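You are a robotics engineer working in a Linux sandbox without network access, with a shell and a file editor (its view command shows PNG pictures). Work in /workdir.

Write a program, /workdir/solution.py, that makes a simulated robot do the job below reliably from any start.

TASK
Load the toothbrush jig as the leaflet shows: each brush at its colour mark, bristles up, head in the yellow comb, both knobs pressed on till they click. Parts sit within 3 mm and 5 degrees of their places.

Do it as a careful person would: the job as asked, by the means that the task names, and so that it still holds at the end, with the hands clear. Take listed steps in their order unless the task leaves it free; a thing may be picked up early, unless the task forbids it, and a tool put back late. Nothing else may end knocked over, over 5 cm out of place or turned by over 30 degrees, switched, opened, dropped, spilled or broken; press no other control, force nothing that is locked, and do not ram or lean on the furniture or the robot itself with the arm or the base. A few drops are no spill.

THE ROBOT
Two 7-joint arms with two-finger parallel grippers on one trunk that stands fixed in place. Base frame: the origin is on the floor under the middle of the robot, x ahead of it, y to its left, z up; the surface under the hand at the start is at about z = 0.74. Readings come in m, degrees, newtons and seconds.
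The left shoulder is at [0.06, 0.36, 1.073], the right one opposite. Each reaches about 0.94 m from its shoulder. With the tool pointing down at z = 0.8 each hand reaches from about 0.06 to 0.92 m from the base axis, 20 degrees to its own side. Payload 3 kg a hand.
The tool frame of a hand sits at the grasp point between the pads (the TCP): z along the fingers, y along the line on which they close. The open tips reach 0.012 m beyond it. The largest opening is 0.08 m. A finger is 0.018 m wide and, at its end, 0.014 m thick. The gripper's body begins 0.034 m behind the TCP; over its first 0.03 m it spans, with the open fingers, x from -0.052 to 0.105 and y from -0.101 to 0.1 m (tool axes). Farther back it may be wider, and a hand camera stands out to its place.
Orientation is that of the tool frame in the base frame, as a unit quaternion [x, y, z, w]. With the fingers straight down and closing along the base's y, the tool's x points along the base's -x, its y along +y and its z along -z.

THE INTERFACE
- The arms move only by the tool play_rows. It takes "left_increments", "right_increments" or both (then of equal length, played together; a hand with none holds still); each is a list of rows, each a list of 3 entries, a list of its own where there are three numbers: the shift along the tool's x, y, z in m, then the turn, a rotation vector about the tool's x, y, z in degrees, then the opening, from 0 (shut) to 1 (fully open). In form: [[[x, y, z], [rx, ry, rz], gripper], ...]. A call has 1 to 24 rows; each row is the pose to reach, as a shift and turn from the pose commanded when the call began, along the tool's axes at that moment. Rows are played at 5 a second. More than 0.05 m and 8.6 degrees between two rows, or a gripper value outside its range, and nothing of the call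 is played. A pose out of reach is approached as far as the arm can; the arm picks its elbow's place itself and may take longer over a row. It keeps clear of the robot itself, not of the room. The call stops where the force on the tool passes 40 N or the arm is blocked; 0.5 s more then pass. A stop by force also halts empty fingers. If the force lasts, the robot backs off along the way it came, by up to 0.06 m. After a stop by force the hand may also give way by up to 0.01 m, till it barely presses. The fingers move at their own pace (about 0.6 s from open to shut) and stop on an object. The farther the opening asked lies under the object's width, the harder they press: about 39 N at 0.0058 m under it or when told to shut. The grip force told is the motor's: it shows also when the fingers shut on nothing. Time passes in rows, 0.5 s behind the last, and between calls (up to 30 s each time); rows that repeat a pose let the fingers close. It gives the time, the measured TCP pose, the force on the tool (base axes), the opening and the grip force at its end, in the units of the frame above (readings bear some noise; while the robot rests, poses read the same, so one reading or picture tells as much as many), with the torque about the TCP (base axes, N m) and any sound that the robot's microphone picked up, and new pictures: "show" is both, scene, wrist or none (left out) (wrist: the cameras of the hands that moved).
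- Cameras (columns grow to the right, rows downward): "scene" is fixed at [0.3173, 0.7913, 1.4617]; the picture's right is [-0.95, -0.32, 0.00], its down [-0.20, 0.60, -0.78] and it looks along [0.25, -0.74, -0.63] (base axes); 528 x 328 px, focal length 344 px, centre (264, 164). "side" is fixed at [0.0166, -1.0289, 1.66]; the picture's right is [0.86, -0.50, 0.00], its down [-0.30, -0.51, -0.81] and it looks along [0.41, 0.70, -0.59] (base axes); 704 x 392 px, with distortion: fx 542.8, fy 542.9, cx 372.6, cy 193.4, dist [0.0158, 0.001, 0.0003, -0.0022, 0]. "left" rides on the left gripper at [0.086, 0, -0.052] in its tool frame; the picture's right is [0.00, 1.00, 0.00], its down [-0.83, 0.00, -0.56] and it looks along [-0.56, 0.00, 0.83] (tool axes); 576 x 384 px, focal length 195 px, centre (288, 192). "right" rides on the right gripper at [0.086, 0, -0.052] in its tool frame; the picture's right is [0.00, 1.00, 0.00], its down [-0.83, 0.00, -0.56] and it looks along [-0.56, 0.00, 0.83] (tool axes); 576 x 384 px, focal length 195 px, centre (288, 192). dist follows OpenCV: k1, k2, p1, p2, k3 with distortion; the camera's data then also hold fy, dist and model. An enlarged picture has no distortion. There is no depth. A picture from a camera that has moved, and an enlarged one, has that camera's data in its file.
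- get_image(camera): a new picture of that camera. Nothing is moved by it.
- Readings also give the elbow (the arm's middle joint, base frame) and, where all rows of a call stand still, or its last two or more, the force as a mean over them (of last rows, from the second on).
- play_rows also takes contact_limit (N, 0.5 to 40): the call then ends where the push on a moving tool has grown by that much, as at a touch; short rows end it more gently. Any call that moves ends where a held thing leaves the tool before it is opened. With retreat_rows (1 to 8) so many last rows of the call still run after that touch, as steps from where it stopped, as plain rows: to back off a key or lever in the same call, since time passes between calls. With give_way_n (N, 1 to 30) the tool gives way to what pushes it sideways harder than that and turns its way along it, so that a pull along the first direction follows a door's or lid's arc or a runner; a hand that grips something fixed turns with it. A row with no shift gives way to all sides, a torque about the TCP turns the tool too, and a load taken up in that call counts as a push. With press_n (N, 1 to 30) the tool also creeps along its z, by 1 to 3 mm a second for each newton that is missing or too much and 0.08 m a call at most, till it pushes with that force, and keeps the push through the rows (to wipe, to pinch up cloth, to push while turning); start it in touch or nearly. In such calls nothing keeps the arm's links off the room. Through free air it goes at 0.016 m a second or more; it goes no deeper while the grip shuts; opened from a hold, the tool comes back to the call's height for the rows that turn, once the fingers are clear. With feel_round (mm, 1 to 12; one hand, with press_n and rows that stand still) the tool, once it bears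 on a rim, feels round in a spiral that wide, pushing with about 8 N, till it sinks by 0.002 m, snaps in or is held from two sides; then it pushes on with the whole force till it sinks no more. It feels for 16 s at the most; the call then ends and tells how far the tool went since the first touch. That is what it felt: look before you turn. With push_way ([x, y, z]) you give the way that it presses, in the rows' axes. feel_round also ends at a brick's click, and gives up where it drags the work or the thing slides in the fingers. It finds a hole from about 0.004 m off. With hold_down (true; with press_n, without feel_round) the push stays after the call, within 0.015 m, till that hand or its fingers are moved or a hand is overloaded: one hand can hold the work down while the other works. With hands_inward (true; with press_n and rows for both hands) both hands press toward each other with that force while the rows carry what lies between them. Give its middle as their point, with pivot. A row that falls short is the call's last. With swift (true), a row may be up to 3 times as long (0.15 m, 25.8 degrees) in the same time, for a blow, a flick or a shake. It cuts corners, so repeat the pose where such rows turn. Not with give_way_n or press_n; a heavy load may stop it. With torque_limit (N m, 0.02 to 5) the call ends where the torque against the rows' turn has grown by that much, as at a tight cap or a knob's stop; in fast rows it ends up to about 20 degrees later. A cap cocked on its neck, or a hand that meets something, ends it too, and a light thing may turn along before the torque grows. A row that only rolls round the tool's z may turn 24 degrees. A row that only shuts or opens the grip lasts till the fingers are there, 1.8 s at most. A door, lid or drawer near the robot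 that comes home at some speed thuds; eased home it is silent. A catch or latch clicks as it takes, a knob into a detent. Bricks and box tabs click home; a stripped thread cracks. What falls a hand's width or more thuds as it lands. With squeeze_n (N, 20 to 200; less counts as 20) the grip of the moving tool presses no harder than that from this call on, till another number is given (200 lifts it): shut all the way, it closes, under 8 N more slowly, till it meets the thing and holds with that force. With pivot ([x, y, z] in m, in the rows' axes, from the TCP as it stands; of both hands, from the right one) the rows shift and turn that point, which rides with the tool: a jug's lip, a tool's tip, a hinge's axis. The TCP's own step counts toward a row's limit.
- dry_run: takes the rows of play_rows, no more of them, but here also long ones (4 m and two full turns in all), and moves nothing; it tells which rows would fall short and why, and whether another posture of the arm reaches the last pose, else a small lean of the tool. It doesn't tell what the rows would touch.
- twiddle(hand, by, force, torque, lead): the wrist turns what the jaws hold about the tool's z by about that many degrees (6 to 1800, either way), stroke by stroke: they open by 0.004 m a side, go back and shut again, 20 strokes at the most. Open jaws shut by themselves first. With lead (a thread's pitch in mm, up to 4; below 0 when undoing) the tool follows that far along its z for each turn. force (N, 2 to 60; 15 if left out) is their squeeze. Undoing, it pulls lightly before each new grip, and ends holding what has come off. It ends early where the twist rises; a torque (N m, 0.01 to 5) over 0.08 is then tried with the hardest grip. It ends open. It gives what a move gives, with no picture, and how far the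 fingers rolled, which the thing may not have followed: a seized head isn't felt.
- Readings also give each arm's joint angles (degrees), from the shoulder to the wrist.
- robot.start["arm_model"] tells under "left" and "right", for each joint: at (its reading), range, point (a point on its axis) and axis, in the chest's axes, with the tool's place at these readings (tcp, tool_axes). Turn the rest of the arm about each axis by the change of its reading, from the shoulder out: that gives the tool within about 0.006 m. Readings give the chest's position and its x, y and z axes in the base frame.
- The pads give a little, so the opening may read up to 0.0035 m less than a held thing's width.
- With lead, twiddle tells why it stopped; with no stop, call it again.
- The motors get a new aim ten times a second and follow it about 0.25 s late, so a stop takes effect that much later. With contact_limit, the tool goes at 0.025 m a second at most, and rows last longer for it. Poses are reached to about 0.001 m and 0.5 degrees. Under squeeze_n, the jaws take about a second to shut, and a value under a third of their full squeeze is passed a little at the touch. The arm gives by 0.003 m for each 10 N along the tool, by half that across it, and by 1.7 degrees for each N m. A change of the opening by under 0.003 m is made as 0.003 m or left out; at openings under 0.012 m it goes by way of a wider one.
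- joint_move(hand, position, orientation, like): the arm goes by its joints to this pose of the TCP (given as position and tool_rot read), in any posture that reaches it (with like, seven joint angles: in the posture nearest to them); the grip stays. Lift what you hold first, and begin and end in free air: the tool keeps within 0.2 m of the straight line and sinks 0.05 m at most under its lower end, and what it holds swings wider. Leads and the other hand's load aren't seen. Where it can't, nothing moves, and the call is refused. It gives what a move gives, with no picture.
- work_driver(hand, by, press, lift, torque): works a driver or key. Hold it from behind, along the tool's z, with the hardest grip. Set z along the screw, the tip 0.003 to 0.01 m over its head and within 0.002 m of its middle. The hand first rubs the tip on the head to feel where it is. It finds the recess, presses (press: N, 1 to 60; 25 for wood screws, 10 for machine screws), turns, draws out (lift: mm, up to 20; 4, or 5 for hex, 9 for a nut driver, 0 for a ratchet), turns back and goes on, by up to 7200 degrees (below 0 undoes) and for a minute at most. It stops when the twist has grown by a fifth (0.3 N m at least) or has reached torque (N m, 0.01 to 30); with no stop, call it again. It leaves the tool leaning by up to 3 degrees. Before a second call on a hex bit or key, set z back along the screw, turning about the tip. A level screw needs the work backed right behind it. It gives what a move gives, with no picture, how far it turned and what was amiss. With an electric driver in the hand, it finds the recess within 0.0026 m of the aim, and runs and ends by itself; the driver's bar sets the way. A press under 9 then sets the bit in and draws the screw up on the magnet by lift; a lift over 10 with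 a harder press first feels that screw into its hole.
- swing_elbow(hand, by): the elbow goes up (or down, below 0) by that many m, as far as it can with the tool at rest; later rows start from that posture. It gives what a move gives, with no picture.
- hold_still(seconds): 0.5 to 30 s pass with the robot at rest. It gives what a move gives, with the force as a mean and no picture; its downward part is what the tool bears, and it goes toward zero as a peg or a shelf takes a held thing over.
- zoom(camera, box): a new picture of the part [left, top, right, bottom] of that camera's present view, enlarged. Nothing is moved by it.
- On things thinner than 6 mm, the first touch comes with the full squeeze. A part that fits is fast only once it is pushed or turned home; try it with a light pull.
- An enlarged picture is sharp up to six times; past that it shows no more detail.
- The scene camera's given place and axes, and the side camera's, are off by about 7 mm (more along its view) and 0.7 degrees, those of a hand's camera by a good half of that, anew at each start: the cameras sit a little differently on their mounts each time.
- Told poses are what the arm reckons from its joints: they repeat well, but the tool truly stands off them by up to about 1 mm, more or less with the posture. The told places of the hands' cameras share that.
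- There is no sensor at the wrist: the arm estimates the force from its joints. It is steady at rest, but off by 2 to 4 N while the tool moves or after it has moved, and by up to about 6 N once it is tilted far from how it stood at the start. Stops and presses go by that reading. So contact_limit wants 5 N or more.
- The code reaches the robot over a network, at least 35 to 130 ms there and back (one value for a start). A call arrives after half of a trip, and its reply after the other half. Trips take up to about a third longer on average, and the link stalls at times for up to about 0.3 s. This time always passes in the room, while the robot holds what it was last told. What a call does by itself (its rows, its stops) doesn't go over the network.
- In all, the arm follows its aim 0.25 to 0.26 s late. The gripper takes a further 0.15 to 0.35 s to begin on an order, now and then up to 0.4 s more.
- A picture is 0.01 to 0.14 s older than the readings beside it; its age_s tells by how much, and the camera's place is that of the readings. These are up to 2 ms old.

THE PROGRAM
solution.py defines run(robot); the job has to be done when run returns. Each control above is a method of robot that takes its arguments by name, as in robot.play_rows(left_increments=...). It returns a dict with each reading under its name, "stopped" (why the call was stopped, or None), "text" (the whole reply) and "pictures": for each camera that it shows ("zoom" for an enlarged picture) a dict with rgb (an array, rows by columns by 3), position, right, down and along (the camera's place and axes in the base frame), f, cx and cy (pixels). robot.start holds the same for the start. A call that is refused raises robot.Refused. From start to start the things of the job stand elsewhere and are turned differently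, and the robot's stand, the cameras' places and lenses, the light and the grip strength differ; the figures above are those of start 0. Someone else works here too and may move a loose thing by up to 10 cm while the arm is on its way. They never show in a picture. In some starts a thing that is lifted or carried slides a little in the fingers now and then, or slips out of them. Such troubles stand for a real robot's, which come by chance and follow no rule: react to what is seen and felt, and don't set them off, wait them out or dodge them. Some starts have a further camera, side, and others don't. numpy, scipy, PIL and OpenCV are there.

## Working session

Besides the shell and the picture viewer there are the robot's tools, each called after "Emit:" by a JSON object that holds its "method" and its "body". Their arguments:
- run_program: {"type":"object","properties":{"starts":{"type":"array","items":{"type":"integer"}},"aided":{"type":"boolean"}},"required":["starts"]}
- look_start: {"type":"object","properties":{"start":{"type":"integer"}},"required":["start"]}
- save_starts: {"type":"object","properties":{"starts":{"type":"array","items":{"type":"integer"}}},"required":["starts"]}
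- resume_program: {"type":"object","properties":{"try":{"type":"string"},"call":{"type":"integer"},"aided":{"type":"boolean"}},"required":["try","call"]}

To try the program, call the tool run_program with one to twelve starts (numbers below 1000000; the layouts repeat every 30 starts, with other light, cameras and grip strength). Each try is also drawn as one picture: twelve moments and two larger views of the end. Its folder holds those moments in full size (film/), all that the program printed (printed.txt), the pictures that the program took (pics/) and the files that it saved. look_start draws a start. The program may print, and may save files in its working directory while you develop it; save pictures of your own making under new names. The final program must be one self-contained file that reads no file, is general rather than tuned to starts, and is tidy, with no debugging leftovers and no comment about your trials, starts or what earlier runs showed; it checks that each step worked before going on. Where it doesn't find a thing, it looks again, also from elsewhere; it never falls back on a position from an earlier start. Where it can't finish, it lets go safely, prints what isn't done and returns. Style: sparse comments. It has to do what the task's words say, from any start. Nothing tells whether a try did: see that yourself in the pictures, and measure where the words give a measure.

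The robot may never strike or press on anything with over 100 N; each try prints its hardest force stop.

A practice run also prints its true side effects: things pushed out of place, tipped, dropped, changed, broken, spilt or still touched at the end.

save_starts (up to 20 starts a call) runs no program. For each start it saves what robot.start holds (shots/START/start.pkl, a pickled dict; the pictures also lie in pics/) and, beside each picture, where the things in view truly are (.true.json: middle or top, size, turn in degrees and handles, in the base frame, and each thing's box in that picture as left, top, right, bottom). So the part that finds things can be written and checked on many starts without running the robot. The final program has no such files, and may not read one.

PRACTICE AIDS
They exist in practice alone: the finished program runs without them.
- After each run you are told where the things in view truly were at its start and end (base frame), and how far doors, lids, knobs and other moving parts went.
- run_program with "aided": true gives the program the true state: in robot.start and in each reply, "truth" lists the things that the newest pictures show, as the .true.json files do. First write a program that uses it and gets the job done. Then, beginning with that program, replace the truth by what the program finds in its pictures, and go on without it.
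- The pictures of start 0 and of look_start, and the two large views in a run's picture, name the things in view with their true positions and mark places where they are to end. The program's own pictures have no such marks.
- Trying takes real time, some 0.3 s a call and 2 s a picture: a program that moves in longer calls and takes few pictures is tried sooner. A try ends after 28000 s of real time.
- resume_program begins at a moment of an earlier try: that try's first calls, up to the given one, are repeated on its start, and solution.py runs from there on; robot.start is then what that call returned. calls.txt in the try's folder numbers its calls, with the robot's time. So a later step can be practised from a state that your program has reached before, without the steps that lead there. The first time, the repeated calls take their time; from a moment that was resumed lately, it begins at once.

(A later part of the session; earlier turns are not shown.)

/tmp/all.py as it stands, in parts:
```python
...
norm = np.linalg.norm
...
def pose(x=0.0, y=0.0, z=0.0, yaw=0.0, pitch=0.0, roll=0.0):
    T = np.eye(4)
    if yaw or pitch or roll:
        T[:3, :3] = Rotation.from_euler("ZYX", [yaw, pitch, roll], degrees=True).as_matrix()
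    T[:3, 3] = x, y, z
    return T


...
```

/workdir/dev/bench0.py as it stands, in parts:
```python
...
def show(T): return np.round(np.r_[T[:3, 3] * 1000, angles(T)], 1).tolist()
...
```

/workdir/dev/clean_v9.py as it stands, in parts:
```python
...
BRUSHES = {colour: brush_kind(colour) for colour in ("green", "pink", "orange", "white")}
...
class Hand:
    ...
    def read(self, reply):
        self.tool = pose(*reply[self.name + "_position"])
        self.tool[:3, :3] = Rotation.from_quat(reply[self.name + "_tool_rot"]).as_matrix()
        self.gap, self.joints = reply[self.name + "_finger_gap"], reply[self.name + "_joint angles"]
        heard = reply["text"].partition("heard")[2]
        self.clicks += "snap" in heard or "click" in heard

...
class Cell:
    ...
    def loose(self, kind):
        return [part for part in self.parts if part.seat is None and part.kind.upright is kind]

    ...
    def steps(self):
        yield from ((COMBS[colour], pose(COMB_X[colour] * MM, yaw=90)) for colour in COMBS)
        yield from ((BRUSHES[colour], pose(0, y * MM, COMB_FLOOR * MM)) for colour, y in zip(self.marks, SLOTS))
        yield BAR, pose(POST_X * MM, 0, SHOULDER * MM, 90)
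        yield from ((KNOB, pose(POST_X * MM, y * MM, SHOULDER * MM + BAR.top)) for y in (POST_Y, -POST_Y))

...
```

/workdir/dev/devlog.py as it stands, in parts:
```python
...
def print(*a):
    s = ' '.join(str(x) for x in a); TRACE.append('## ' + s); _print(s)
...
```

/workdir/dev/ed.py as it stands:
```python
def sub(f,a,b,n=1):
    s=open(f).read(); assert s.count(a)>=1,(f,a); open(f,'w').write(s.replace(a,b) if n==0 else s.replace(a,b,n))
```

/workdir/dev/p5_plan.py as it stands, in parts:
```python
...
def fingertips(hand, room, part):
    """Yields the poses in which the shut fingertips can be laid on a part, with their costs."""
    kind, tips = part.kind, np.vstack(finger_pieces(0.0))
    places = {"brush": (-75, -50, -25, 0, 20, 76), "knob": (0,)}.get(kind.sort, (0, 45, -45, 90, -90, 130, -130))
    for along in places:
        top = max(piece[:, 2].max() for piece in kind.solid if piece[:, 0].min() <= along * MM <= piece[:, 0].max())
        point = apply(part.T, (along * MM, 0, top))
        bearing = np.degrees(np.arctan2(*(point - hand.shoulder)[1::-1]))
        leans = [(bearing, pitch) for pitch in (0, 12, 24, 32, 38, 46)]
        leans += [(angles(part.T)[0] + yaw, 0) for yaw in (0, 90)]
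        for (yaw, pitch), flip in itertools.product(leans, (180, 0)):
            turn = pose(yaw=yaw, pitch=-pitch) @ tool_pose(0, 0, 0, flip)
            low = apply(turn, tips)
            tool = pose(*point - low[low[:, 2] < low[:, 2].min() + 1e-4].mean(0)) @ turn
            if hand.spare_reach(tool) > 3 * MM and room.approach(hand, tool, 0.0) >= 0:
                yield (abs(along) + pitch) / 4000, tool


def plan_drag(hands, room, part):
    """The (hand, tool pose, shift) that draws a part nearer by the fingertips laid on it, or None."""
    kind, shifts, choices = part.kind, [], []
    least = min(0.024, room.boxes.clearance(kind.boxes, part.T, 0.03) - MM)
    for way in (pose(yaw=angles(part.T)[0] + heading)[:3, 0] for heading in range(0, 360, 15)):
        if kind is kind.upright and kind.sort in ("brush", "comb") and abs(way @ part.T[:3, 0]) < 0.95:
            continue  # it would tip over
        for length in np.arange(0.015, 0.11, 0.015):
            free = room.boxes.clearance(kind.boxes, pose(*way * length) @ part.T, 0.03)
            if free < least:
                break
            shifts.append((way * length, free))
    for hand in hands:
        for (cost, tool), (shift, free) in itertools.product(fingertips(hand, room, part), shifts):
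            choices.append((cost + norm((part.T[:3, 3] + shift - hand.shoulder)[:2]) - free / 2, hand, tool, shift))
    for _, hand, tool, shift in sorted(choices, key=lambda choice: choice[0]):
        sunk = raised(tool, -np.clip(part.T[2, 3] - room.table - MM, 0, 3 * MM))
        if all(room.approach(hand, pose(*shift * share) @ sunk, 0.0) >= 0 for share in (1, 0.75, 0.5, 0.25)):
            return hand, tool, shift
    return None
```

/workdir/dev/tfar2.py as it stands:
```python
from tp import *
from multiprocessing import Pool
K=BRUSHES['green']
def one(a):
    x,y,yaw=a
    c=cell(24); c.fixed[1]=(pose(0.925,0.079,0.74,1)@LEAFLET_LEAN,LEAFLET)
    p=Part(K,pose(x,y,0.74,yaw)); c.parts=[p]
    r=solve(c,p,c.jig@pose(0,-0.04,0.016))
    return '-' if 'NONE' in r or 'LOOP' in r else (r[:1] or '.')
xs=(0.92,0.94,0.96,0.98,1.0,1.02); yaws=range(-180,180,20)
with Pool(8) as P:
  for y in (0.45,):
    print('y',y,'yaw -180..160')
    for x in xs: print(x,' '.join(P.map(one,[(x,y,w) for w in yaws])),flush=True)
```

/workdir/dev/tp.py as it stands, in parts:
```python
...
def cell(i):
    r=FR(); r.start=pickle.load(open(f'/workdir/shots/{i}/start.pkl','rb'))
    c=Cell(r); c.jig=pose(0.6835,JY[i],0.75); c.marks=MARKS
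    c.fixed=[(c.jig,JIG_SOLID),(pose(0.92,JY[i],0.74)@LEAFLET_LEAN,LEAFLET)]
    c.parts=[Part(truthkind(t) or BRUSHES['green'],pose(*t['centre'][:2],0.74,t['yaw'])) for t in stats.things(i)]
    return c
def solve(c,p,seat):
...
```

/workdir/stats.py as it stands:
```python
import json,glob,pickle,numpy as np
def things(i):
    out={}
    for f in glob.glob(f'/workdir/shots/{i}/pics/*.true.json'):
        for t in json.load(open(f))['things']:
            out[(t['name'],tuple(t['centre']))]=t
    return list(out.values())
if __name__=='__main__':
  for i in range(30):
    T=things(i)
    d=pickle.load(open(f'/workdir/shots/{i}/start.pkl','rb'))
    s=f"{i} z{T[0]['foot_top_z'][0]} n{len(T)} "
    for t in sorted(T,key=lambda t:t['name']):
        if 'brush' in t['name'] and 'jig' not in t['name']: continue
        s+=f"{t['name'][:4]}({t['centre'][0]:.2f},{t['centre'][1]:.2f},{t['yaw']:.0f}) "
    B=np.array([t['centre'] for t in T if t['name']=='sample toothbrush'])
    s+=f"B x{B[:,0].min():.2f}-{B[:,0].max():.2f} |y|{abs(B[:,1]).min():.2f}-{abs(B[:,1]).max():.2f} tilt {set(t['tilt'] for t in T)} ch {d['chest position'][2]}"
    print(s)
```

Emit:
{"method": "resume_program", "body": {"try": "063_start174", "call": 389}}

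```text
start 174: the program ran to its end; ended at 1920 s after 552 calls; force stops 0; side effects: none; picture: runs/064_start174/film.png
truly, at the start (base frame, m): handle comb middle [0.533, 0.061, 0.753], turned -92.0 degrees; neck comb middle [0.81, 0.02, 0.753], turned -92.0 degrees; sample toothbrush middle [0.345, 0.396, 0.749], turned -82.0 degrees; sample toothbrush middle [0.524, -0.275, 0.749], turned 88.0 degrees; sample toothbrush middle [0.682, 0.427, 0.749], turned 85.0 degrees; sample toothbrush middle [0.597, -0.321, 0.749], turned 92.0 degrees; sample toothbrush middle [0.945, 0.403, 0.749], turned -130.0 degrees; sample toothbrush middle [0.725, -0.313, 0.749], turned 87.0 degrees; sample toothbrush middle [0.599, 0.321, 0.749], turned 66.0 degrees; sample toothbrush middle [0.815, -0.264, 0.749], turned 113.0 degrees; sample toothbrush middle [0.657, -0.288, 0.749], turned -86.0 degrees; sample toothbrush middle [0.826, 0.356, 0.749], turned -80.0 degrees; keeper bar middle [0.877, 0.05, 0.745], turned -90.0 degrees; push knob middle [0.489, 0.228, 0.749], turned 115.0 degrees; toothbrush jig leaflet middle [1.003, 0.081, 0.873], turned -89.0 degrees
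truly, at the end (base frame, m): handle comb middle [0.635, 0.051, 0.763], turned -90.0 degrees; neck comb middle [0.732, 0.051, 0.763], turned -90.0 degrees; sample toothbrush middle [0.683, 0.182, 0.775], turned 0.0 degrees; sample toothbrush middle [0.683, 0.152, 0.775], turned 0.0 degrees; sample toothbrush middle [0.685, 0.124, 0.775], turned 0.0 degrees; sample toothbrush middle [0.683, 0.037, 0.775], turned 0.0 degrees; sample toothbrush middle [0.684, 0.008, 0.775], turned 0.0 degrees; sample toothbrush middle [0.684, 0.066, 0.775], turned 0.0 degrees; sample toothbrush middle [0.685, 0.095, 0.775], turned 0.0 degrees; sample toothbrush middle [0.683, -0.021, 0.775], turned 0.0 degrees; sample toothbrush middle [0.685, -0.08, 0.775], turned 0.0 degrees; sample toothbrush middle [0.683, -0.05, 0.775], turned 0.0 degrees; keeper bar middle [0.689, 0.05, 0.784], turned -90.0 degrees; push knob middle [0.689, 0.216, 0.799], turned 114.0 degrees; push knob middle [0.689, -0.116, 0.799], turned 113.0 degrees
Looking again: the fingers missed the white brush.
Looking again: the fingers missed the white brush.
The jig is loaded.
real 1138 cpu 156
```

```bash
cd /workdir/runs; grep -n "^#" 064_start174/trace.txt | grep -v "rummage\|check\|aim\|#  green\|#  pink\|#  orange\|#  red\|#  brass\|unwind" | sed -n 1,60p | cut -c1-190
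```

```text
4:#  jig [677.21, 51.3, 750.0, -0.16, -0.0, 0.0] 0.6593 ['green', 'green', 'pink', 'white', 'white', 'white', 'white', 'pink', 'orange', 'orange']
10:#  left [682.66, 49.88, 749.7, -0.0, -0.0, 0.0] 0.7341 [-2.93, 1.47, 2.26, -0.06, 0.21, -0.39]
11:#  ['green', 'green', 'pink', 'white', 'white', 'white', 'white', 'pink', 'orange', 'orange']
23:#  right [683.96, 49.88, 750.47, -0.03, -0.0, 0.0] 0.755 [-2.08, -1.54, 6.23, 0.03, 0.11, -0.35]
24:#  ['green', 'green', 'pink', 'white', 'white', 'white', 'white', 'pink', 'orange', 'orange']
29:#  leaflet 1.8040000200271606 [905.33, 79.66, 740.09, -0.08, -0.0, 0.0]
34:#  white brush 0.9300000071525574 0.77 [966.72, 452.63, 740.09, -129.79, -0.0, 0.0]
42:#  trace [874.65, 53.44, 748.21, 89.13, 1.16, -0.01]
43:#  recognise [(0, 0.89, [739.0, 90.0, -0.0, -8.0]), (0, 0.89, [739.0, -90.0, 0.0, 8.0]), (0, 0.86, [740.0, 90.0, -0.0, 0.0]), (0, 0.86, [740.0, -90.0, -0.0, 0.0]), (1, 0.61, [740.0, 90.0,
44:#  examine red bar [0.0, -0.0, 0.0] 0.892 [876.5, 49.72, 739.7, 90.04, -0.0, 0.0]
50:#  trace [812.44, -265.04, 745.42, 112.16, -0.5, 0.0]
51:#  recognise [(0, 0.91, [740.0, 113.0, -0.0, 0.0]), (3, 0.9, [739.0, 113.0, 3.0, -7.0]), (0, 0.89, [741.0, 113.0, -0.0, -3.0]), (3, 0.83, [740.0, 113.0, -0.0, 0.0]), (1, 0.63, [740.0, 114
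52:#  examine pink brush [0.0, -0.0, 0.0] 0.9102 [814.99, -264.55, 740.47, 112.77, -0.0, 0.0]
62:#  trace [658.41, -288.95, 744.37, -86.03, -1.62, -0.01]
63:#  recognise [(0, 0.93, [740.0, -86.0, -0.0, 0.0]), (3, 0.93, [738.0, -86.0, 3.0, 2.0]), (0, 0.88, [741.0, -86.0, -0.0, -3.0]), (3, 0.82, [740.0, -86.0, -0.0, 0.0]), (1, 0.67, [740.0, -85
64:#  examine orange brush [0.0, -0.0, 0.0] 0.9329 [656.5, -288.53, 740.47, -85.96, 0.0, 0.0]
74:#  trace [823.4, 353.78, 742.91, -80.2, -1.91, 0.03]
75:#  recognise [(0, 0.97, [740.0, -80.0, -0.0, 0.0]), (3, 0.89, [737.0, -80.0, 3.0, 1.0]), (3, 0.83, [740.0, -80.0, -0.0, 0.0]), (0, 0.82, [740.0, -80.0, -1.0, -4.0]), (1, 0.61, [740.0, -79
76:#  examine orange brush [0.0, -0.0, 0.0] 0.968 [825.01, 354.72, 739.7, -79.81, 0.0, 0.0]
81:#  trace [953.75, 443.79, 751.79, -126.23, 2.25, 0.07]
82:#  recognise [(2, 0.7, [739.0, -129.0, 1.0, -0.0]), (0, 0.65, [741.0, -129.0, 1.0, -1.0]), (2, 0.65, [740.0, -129.0, -0.0, 0.0]), (0, 0.61, [740.0, -130.0, -0.0, 0.0]), (3, 0.47, [740.0, 
83:#  examine white brush [0.0, -0.0, -90.0] 0.7039 [962.62, 447.96, 739.25, -128.56, 1.16, 0.0]
88:#  trace [486.96, 226.71, 753.6, 0.0, -0.0, 0.0]
89:#  recognise [(0, 0.99, [740.0, 1.0, -0.0, 0.0]), (0, 0.92, [740.0, 1.0, -0.0, 0.0]), (1, 0.61, [740.0, -1.0, -0.0, 0.0]), (1, 0.55, [740.0, -1.0, -0.0, 0.0]), (1, 0.5, [740.0, 90.0, -0.0
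91:#  hollow 0.3151000142097473 0.2976999878883362
92:#  examine brass knob [0.0, -0.0, 0.0] 0.9909 [488.44, 228.0, 739.7, 0.64, -0.0, 0.0]
103:#  trace [396.85, -38.77, 753.66, 0.0, -0.0, 0.0]
104:#  recognise [(0, 1.0, [740.0, 1.0, -0.0, 0.0]), (0, 0.93, [740.0, 1.0, -0.0, 0.0]), (1, 0.59, [740.0, 3.0, -0.0, 0.0]), (1, 0.53, [740.0, 2.0, -0.0, 0.0]), (1, 0.48, [740.0, 88.0, -0.0,
107:#  hollow 0.3215000033378601 0.3336000144481659
108:#  examine brass knob [0.0, -0.0, 0.0] 1.0 [397.2, -38.36, 740.47, 1.36, -0.0, 0.0]
109:#  drag white brush left [916.36, 388.37, 766.16, 1.9, -32.0, -180.0] [-0.0624, 0.0845, 0.0]
115:#  sight white brush 0.68 [965.24, 450.07, 739.32, -129.73, 1.16, -0.02] [-3.28, 0.73, 0.0, -1.17, -0.0, 0.0]
126:#  trace [957.69, 452.42, 746.76, 53.29, -2.97, -0.14]
127:#  recognise [(1, 0.73, [740.0, -130.0, -0.0, 0.0]), (1, 0.71, [738.0, -129.0, 2.0, 1.0]), (3, 0.65, [740.0, -131.0, -0.0, 0.0]), (2, 0.52, [740.0, -130.0, -0.0, 0.0]), (2, 0.51, [738.0,
128:#  examine white brush [0.0, -0.0, 90.0] 0.7343 [961.36, 453.6, 739.7, -130.08, 0.0, 0.0]
129:#  drag white brush left [915.77, 395.58, 767.83, 2.38, -24.0, -180.0] [-0.0601, 0.0861, 0.0]
132:#  sight white brush 0.71 [965.19, 457.09, 739.7, -130.16, -0.0, 0.0] [-5.14, 0.69, 0.0, -0.09, -0.0, 0.0]
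143:#  trace [954.43, 460.43, 747.6, 55.37, -3.1, -0.15]
144:#  recognise [(1, 0.74, [740.0, -128.0, -0.0, 0.0]), (1, 0.71, [738.0, -127.0, 2.0, 1.0]), (3, 0.65, [740.0, -129.0, -0.0, 0.0]), (2, 0.52, [740.0, -127.0, -0.0, 0.0]), (2, 0.5, [738.0, 
145:#  examine white brush [0.0, -0.0, 90.0] 0.7423 [959.0, 462.19, 739.7, -128.02, 0.0, 0.0]
146:#  drag white brush left [915.53, 402.48, 767.83, 2.84, -24.0, -180.0] [-0.0632, 0.0839, 0.0]
149:#  sight white brush 0.68 [963.08, 465.82, 739.7, -128.12, -0.0, 0.0] [-5.37, 0.97, 0.0, -0.1, -0.0, 0.0]
161:#  trace [953.59, 463.25, 751.06, 55.21, -2.76, -0.17]
162:#  recognise [(1, 0.79, [738.0, -127.0, 1.0, -1.0]), (1, 0.75, [740.0, -128.0, -0.0, 0.0]), (3, 0.58, [740.0, -129.0, -0.0, 0.0]), (2, 0.53, [740.0, -127.0, -0.0, 0.0]), (2, 0.46, [738.0
163:#  examine white brush [0.0, -0.0, 90.0] 0.7906 [960.69, 466.66, 737.94, -126.83, 1.24, -0.0]
164:#  drag white brush left [916.24, 405.68, 764.74, 3.05, -32.0, -180.0] [-0.0649, 0.0825, 0.0]
167:#  sight white brush 0.82 [960.78, 468.29, 737.97, -127.55, 1.24, -0.02] [-1.36, -0.91, 0.0, -0.72, -0.0, 0.0]
178:#  trace [941.78, 492.07, 748.99, 46.59, -0.79, -0.03]
179:#  recognise [(1, 0.91, [740.0, -135.0, -0.0, 0.0]), (1, 0.83, [739.0, -135.0, -0.0, 5.0]), (3, 0.72, [737.0, -137.0, 1.0, -18.0]), (3, 0.67, [740.0, -136.0, -0.0, 0.0]), (2, 0.54, [740.
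180:#  examine white brush [0.0, -0.0, 90.0] 0.9099 [943.21, 491.54, 739.7, -135.14, 0.0, 0.0]
181:#  handover white brush
184:#  sight white brush 0.81 [943.85, 492.61, 739.7, -135.24, -0.0, 0.0] [-1.21, -0.3, 0.0, -0.1, -0.0, 0.0]
188:## Looking again: the fingers missed the white brush.
214:#  trace [941.05, 493.04, 748.83, -134.89, 0.49, 0.0]
215:#  recognise [(1, 0.9, [740.0, -136.0, -0.0, 0.0]), (1, 0.83, [739.0, -136.0, 0.0, 4.0]), (3, 0.72, [736.0, -138.0, 1.0, -18.0]), (3, 0.69, [740.0, -137.0, -0.0, 0.0]), (2, 0.56, [740.0,
216:#  examine white brush [0.0, -0.0, 90.0] 0.8965 [942.34, 492.8, 739.7, -136.29, 0.0, 0.0]
217:#  handover white brush
219:#  sight white brush 0.73 [941.81, 491.67, 739.7, -136.1, -0.0, 0.0] [1.17, 0.45, 0.0, 0.18, -0.0, 0.0]
223:## Looking again: the fingers missed the white brush.
250:#  trace [942.41, 491.31, 747.33, -135.84, 1.17, 0.0]
```

```bash
cd /workdir/runs; sed -n '116,121p;184,189p;219,224p' 064_start174/trace.txt | cut -c1-150; grep -n "^#" 064_start174/trace.txt | awk -F: '$1>250 && $1<330' | grep -v "rummage\|unwind\|trace\|recog" | head -20 | cut -c1-170; sed -n '255,259p' 064_start174/trace.txt | cut -c1-150
```

```text
1025.7 l [917.3, 391.8, 774.3] [-179.3, 0.7, -32.0] gap 0.0 grip 28.9 F [-0.2, 2.8, 3.1] M [0.09, 0.11, -0.19] q [-13, 75, 18, 55, -32, 21, -166] v49 
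1026.8 l [917.9, 391.6, 769.6] [-179.3, 0.7, -32.0] gap 0.0 grip 29.4 F [-0.7, 1.7, 2.8] M [0.16, 0.03, -0.21] q [-13, 76, 18, 54, -32, 21, -166] v49 
1031.9 l [856.1, 476.3, 760.1] [-179.3, 0.4, -31.9] gap 0.0 grip 29.7 F [-0.5, 2.5, 3.6] M [0.2, 0.29, -0.25] q [-25, 66, 18, 76, -35, 10, -168] v49 
1033.1 l [855.8, 476.0, 815.3] [-179.3, 0.4, -31.9] gap 49.7 grip 0.0 F [-0.3, 1.0, 2.6] M [0.06, 0.27, -0.24] q [-27, 59, 20, 81, -35, 12, -168] v49 
1037.3 l [838.8, 495.8, 889.4] [-86.4, 0.1, -15.7] gap 79.6 grip 0.1 F [1.7, 2.4, 1.3] M [-0.17, 0.28, -0.08] q [-17, 49, 9, 78, -6, 39, -94] v49 
1041.2 l [823.7, 514.6, 961.2] [-0.3, 0.2, -0.0] gap 79.6 grip 0.0 F [0.1, -0.1, 0.7] M [0.06, 0.23, -0.14] q [-8, 52, -6, 55, 5, 73, -14] v49 
#  sight white brush 0.81 [943.85, 492.61, 739.7, -135.24, -0.0, 0.0] [-1.21, -0.3, 0.0, -0.1, -0.0, 0.0]
1205.5 l [904.0, 452.6, 774.3] [-135.1, 22.7, -22.7] gap 23.0 grip 0.1 F [1.0, 2.5, 3.3] M [-0.16, 0.33, -0.02] q [-5, 74, 1, 50, -37, 36, -113] v69 
1207.1 l [904.4, 453.6, 756.2] [-135.1, 22.6, -22.4] gap 23.0 grip 0.1 F [1.3, 1.3, 4.9] M [-0.01, 0.22, 0.0] q [-5, 78, 0, 46, -36, 36, -114] v69 
1208.3 l [904.4, 453.6, 756.1] [-135.1, 22.7, -22.5] gap 4.0 grip 37.5 F [1.3, 1.3, 4.9] M [-0.01, 0.2, -0.01] q [-5, 78, 0, 46, -36, 36, -114] v69 
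## Looking again: the fingers missed the white brush.
1209.6 l [904.3, 453.6, 756.1] [-135.1, 22.7, -22.5] gap 8.3 grip 0.2 F [1.4, 1.4, 4.8] M [-0.01, 0.2, -0.01] q [-5, 78, 0, 46, -36, 36, -114] v69 
#  sight white brush 0.73 [941.81, 491.67, 739.7, -136.1, -0.0, 0.0] [1.17, 0.45, 0.0, 0.18, -0.0, 0.0]
1285.5 l [910.3, 463.1, 777.7] [46.0, 10.6, -23.2] gap 19.8 grip 0.0 F [-0.5, 1.5, 1.1] M [0.03, -0.01, -0.15] q [4, 77, -21, 48, 16, 33, 38] v81 
1287.1 l [910.3, 462.8, 759.7] [46.0, 10.6, -23.2] gap 19.8 grip 0.1 F [-0.2, 1.3, 3.6] M [-0.08, 0.16, -0.23] q [4, 80, -21, 45, 16, 33, 39] v81 
1288.3 l [910.3, 462.7, 759.9] [46.0, 10.6, -23.2] gap 4.0 grip 38.3 F [-0.3, 1.3, 3.6] M [-0.09, 0.15, -0.22] q [4, 80, -21, 45, 16, 33, 39] v81 
## Looking again: the fingers missed the white brush.
1289.7 l [910.3, 462.7, 759.8] [46.0, 10.6, -23.2] gap 8.3 grip 0.1 F [-0.2, 1.3, 3.2] M [-0.08, 0.16, -0.22] q [4, 80, -21, 45, 16, 33, 39] v81 
252:#  examine white brush [0.0, -0.0, 90.0] 0.8961 [943.47, 491.44, 739.7, -137.36, 0.0, 0.0]
253:#  handover white brush
256:#  sight white brush 0.75 [944.56, 492.83, 739.7, -137.58, -0.0, 0.0] [-1.75, -0.28, 0.0, -0.22, -0.0, 0.0]
265:#  gauge white brush 0.75 [1.38, -1.84, 0.0, 0.67, -0.0, 0.0]
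272:#  gauge white brush 0.59 [-0.85, -0.85, -0.0, -0.99, -0.0, -0.0]
275:#  gauge white brush 0.7 [0.19, 0.23, 0.0, 0.29, 0.0, 0.0]
278:#  off [-0.56, 0.48, 1.15, -0.16, -0.14, -0.06]
289:#  examine white brush [0.0, -0.0, 0.0] 0.9503 [500.8, -74.56, 740.47, 90.26, -0.0, 0.0]
295:#  ends blue comb 0.96 [0.85, 0.88, -0.85, 0.06, -0.08, -0.0] [-0.6, -1.1]
298:#  ends yellow comb 0.89 [0.52, 0.0, -1.18, 0.13, -0.07, -0.0] [-1.0, -1.4]
300:#  check green brush 0.81 [-0.21, 0.46, -0.02, -0.26, 0.0, -3.0]
302:#  check green brush 0.81 [-0.18, 0.03, -0.0, 0.38, -0.0, -0.7]
304:#  check pink brush 0.81 [1.29, 0.27, -0.0, -0.19, -0.0, -1.2]
306:#  check white brush 0.94 [0.84, 0.64, -0.0, -0.27, -0.0, -1.2]
308:#  check white brush 0.96 [-0.25, 0.73, -0.0, -0.25, -0.0, -1.2]
313:#  check white brush 0.94 [0.19, 0.61, -0.01, 0.19, -0.0, -2.6]
314:#  direct white brush right -8 0 0 0.025
316:#  sight white brush 0.95 [500.6, -74.57, 740.47, 90.29, -0.0, 0.0] [-0.01, 0.2, 0.0, 0.04, -0.0, 0.0]
322:#  gauge white brush 0.86 [0.15, -0.16, 0.0, -0.23, 0.0, -0.0]
323:#  aim 0.81 [-0.54, 0.54, 0.0, 0.18, -0.0, 0.0]
1382.2 l [920.7, 472.4, 814.5] [-134.7, 15.7, -28.9] gap 39.6 grip 0.0 F [-0.4, -0.6, 3.3] M [0.18, 0.13, 0.01] q [-6, 71, -1, 53, -24, 27, -122] v92 
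#  sight white brush 0.75 [944.56, 492.83, 739.7, -137.58, -0.0, 0.0] [-1.75, -0.28, 0.0, -0.22, -0.0, 0.0]
1384.0 l [922.0, 473.5, 778.0] [-135.3, 15.8, -29.0] gap 19.4 grip 0.0 F [-0.4, 1.9, 2.7] M [-0.07, 0.13, -0.05] q [-6, 78, -1, 46, -24, 27, -123] v93
1385.7 l [921.6, 473.1, 759.8] [-134.7, 15.7, -29.1] gap 19.4 grip 0.1 F [-1.2, 0.3, 1.9] M [0.27, 0.2, -0.15] q [-6, 81, -1, 42, -23, 27, -123] v93 
1386.9 l [921.5, 473.3, 760.4] [-134.7, 15.7, -29.2] gap 6.5 grip 37.9 F [-1.3, -0.1, 3.7] M [0.37, 0.15, -0.12] q [-6, 81, -1, 42, -23, 27, -123] v93
```

```bash
cd /workdir/dev; python3 - <<'E'
from ed import sub
sub('p5_plan.py','''"""Yields the poses in which the shut fingertips can be laid on a part, with their costs."""''','''"""Yields the places along a part on which the shut fingertips can be laid, with the pitch and the pose."""''')
sub('p5_plan.py','''yield (abs(along) + pitch) / 4000, tool''','''yield along, pitch, tool''')
sub('p5_plan.py','''        if kind is kind.upright and kind.sort in ("brush", "comb") and abs(way @ part.T[:3, 0]) < 0.95:
            continue  # it would tip over
''','''        sideways = abs(way @ part.T[:3, 0]) < 0.95
        if sideways and kind is kind.upright and kind.sort in ("brush", "comb"):
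            continue  # it would tip over
''')
sub('p5_plan.py','''shifts.append((way * length, free))''','''shifts.append((way * length, free, sideways))''')
sub('p5_plan.py','''        for (cost, tool), (shift, free) in itertools.product(fingertips(hand, room, part), shifts):
            choices.append((cost + norm((part.T[:3, 3] + shift - hand.shoulder)[:2]) - free / 2, hand, tool, shift))
''','''        for (along, pitch, tool), (shift, free, sideways) in itertools.product(fingertips(hand, room, part), shifts):
            if not (sideways and kind.sort == "brush" and abs(along) > 60):
                left = norm((part.T[:3, 3] + shift - hand.shoulder)[:2])
                choices.append((left - free / 2 + (abs(along) + pitch) / 4000, hand, tool, shift))
''')
E
python3 tfar2.py; ./build.sh t_res3.py
```

```text
y 0.45 yaw -180..160
0.92 d d R R R R R d . . . . d R R R R R
0.94 R R R R D D R R d d d d R R D R R R
0.96 R R R D - - D R R d d R R - - D D R
0.98 R R D D - - - D R R R R D - - - D D
1.0 D D D - - - - - D R R D - - - - - D
1.02 - - - - - - - - - - - - - - - - - -
```

Emit:
{"method": "resume_program", "body": {"try": "063_start174", "call": 389}}

```text
start 174: the program ran to its end; ended at 1557 s after 412 calls; force stops 0; side effects: none; picture: runs/065_start174/film.png
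truly, at the start (base frame, m): handle comb middle [0.533, 0.061, 0.753], turned -92.0 degrees; neck comb middle [0.81, 0.02, 0.753], turned -92.0 degrees; sample toothbrush middle [0.345, 0.396, 0.749], turned -82.0 degrees; sample toothbrush middle [0.524, -0.275, 0.749], turned 88.0 degrees; sample toothbrush middle [0.682, 0.427, 0.749], turned 85.0 degrees; sample toothbrush middle [0.597, -0.321, 0.749], turned 92.0 degrees; sample toothbrush middle [0.945, 0.403, 0.749], turned -130.0 degrees; sample toothbrush middle [0.725, -0.313, 0.749], turned 87.0 degrees; sample toothbrush middle [0.599, 0.321, 0.749], turned 66.0 degrees; sample toothbrush middle [0.815, -0.264, 0.749], turned 113.0 degrees; sample toothbrush middle [0.657, -0.288, 0.749], turned -86.0 degrees; sample toothbrush middle [0.826, 0.356, 0.749], turned -80.0 degrees; keeper bar middle [0.877, 0.05, 0.745], turned -90.0 degrees; push knob middle [0.489, 0.228, 0.749], turned 115.0 degrees; toothbrush jig leaflet middle [1.003, 0.081, 0.873], turned -89.0 degrees
truly, at the end (base frame, m): handle comb middle [0.635, 0.051, 0.763], turned -90.0 degrees; neck comb middle [0.732, 0.051, 0.763], turned -90.0 degrees; sample toothbrush middle [0.683, 0.181, 0.775], turned 0.0 degrees; sample toothbrush middle [0.683, 0.152, 0.775], turned 0.0 degrees; sample toothbrush middle [0.685, 0.123, 0.775], turned 0.0 degrees; sample toothbrush middle [0.683, 0.036, 0.775], turned 0.0 degrees; sample toothbrush middle [0.684, 0.007, 0.775], turned 0.0 degrees; sample toothbrush middle [0.684, 0.065, 0.775], turned 0.0 degrees; sample toothbrush middle [0.684, 0.094, 0.775], turned 0.0 degrees; sample toothbrush middle [0.683, -0.022, 0.775], turned 0.0 degrees; sample toothbrush middle [0.684, -0.08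, 0.775], turned 0.0 degrees; sample toothbrush middle [0.683, -0.051, 0.775], turned 0.0 degrees; keeper bar middle [0.69, 0.05, 0.784], turned -90.0 degrees; push knob middle [0.689, 0.216, 0.799], turned 116.0 degrees; push knob middle [0.689, -0.116, 0.799], turned 112.0 degrees
The jig is loaded.
real 648 cpu 76
```

```bash
cd /workdir/runs; grep -n "^#" 065_start174/trace.txt | grep "white brush" | grep -v "check" | head -14 | cut -c1-150; cd ../dev; python3 tp.py 2>&1 | cut -c1-110 | grep -i "none\|loop\|D[0-9]"; python3 final.py; cp ../solution.py clean_v10.py; mkdir -p v10; cp p[0-9]*.py v10/
```

```text
33:#  white brush 0.9300000071525574 0.79 [967.64, 453.1, 740.06, -129.71, -0.0, 0.0]
89:#  examine white brush [0.0, -0.0, 0.0] 0.6687 [964.27, 448.97, 739.49, -128.56, 1.11, 0.0]
114:#  drag white brush left [917.97, 389.32, 770.96, 1.96, -32.0, -180.0] [-0.0374, -0.0469, -0.0]
120:#  sight white brush 0.86 [967.27, 453.15, 739.59, -129.94, 1.11, -0.03] [-5.14, -0.26, 0.0, -1.38, 0.0, -0.0]
133:#  examine white brush [0.0, -0.0, 0.0] 0.966 [935.24, 407.04, 739.9, -130.35, 0.0, 0.0]
155:#  relay white brush left -8 38 0 -45 0.0507 [740.0, 366.54, 740.06, -60.0, -0.0, 0.0]
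160:#  sight white brush 0.92 [935.18, 407.48, 739.9, -130.92, -0.0, 0.0] [-0.29, -0.33, 0.0, -0.57, -0.0, 0.0]
165:#  gauge white brush 0.78 [-2.78, -0.27, 0.0, 0.29, -0.0, 0.0]
168:#  gauge white brush 0.95 [-0.03, -0.14, 0.0, -0.12, 0.0, -0.0]
185:#  examine white brush [0.0, -0.0, 0.0] 0.9963 [740.33, 366.29, 739.9, -59.67, 0.0, 0.0]
186:#  direct white brush left -8 0 0 0.025
188:#  sight white brush 0.96 [740.29, 366.02, 739.9, -59.72, -0.0, 0.0] [0.21, -0.17, 0.0, -0.06, -0.0, 0.0]
195:#  gauge white brush 0.89 [0.31, -0.42, -0.0, 0.05, 0.0, 0.0]
0 jy-0.05 n15 y:R(116,p0,r0,s0) g:d2.6 r:D105d2.0  2s
1 jy0.15 n15 y:R(-145,p-8,r-9,s0) g:d3.7 r:D105  2s
2 jy0.05 n15 y:R(-116,p0,r-5,s0) g:R(16,p24,r0,s-32) r:D105D75  1s
3 jy0.15 n15 y:R(-58,p-16,r-5,s0) g:R(-15,p-8,r5,s0) r:D90D105  2s
4 jy0.15 n15 y:d2.0 g:R(-8,p0,r5,s0) r:D90D105  1s
5 jy-0.05 n15 y:R(-132,p0,r0,s0) r:D105d3.1  1s
6 jy0.05 n15 y:R(-132,p0,r0,s0) g:R(-8,p24,r0,s0) r:D90D105  1s
7 jy-0.05 n15 y:D105R(116,p0,r0,s0) r:D105d2.0  2s
8 jy0.05 n15 y:R(145,p0,r0,s0) g:d2.3 r:D105d3.2  1s
9 jy0.05 n15 y:R(132,p0,r0,s0) g:R(40,p24,r0,s0) r:D105  1s
10 jy-0.05 n15 y:R(132,p0,r-5,s0) r:D105  1s
11 jy-0.05 n15 y:R(-145,p0,r0,s0) r:D105  1s
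12 jy0.05 n15 y:R(132,p0,r0,s0) g:d2.2 r:D75  1s
13 jy0.05 n15 y:R(116,p8,r0,s0) r:D105D90  1s
14 jy0.15 n15 g:d2.6 g:R(0,p0,r0,s0) r:D75  1s
15 jy0.05 n15 y:R(87,p0,r0,s0) g:R(-75,p-24,r0,s0) r:D105D90  1s
16 jy-0.05 n15 y:R(-132,p0,r5,s0) r:D105d2.0  1s
17 jy0.05 n15 y:R(145,p8,r0,s0) r:D105D75  1s
18 jy-0.05 n15 y:R(-145,p-8,r14,s0) r:D105D105  1s
19 jy-0.05 n15 y:R(-145,p-8,r0,s0) r:D105d3.5  1s
20 jy-0.05 n15 y:R(-145,p0,r-5,s0) r:D105D75  2s
21 jy0.15 n15 g:d3.6 r:D105D75  1s
22 jy0.05 n15 y:R(116,p0,r9,s0) g:R(16,p-32,r0,s45) r:D105  1s
23 jy-0.05 n15 y:R(-87,p-16,r5,s0) g:d2.3 r:D105  1s
24 jy0.05 n15 y:R(145,p0,r0,s0) g:R(16,p38,r0,s-32) r:D105d2.0  2s
25 jy0.05 n15 y:D90R(-116,p0,r0,s0) g:R(0,p0,r0,s0) r:D105  2s
26 jy0.05 n15 y:R(-132,p0,r0,s0) r:D105D60  1s
27 jy-0.05 n15 y:R(-58,p-16,r0,s0) r:D105  1s
28 jy0.15 n15 y:d3.0 g:R(40,p24,r0,s0) r:D105D105  1s
29 jy0.05 n15 y:R(-116,p0,r0,s0) g:R(0,p0,r0,s0) r:D105d2.0  1s
never read: ['_', '__init__', 'run']
1844 lines; long: []
['open']
```

```bash
cd /workdir/dev; cat > tcmp.py <<'E'
import tp
from tp import *
old={}; exec(compile(open('clean_v9.py').read(),'old','exec'),old)
new=tp.plan_drag; n=[0,0]
def both(hands,room,part):
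    a=new(hands,room,part); b=old['plan_drag'](hands,room,part); n[0]+=1
    if (a is None)!=(b is None) or a and not (np.allclose(a[1],b[1]) and np.allclose(a[2],b[2])):
        n[1]+=1; print(part.kind.name,a and (show(a[1]),a[2]),b and (show(b[1]),b[2]))
    return a
tp.plan_drag=both
for i in range(30):
    c=cell(i)
    for kind,local in c.steps():
        if kind.sort=='brush': kind=BRUSHES['green']
        L=c.loose(kind)
        if not L: continue
        p=max(L,key=lambda p:p.T[0,3]); solve(c,p,c.jig@local); p.T=c.jig@local; p.seat=local
print(n)
E
python3 tcmp.py | cut -c1-200
```

```text
[44, 0]
```

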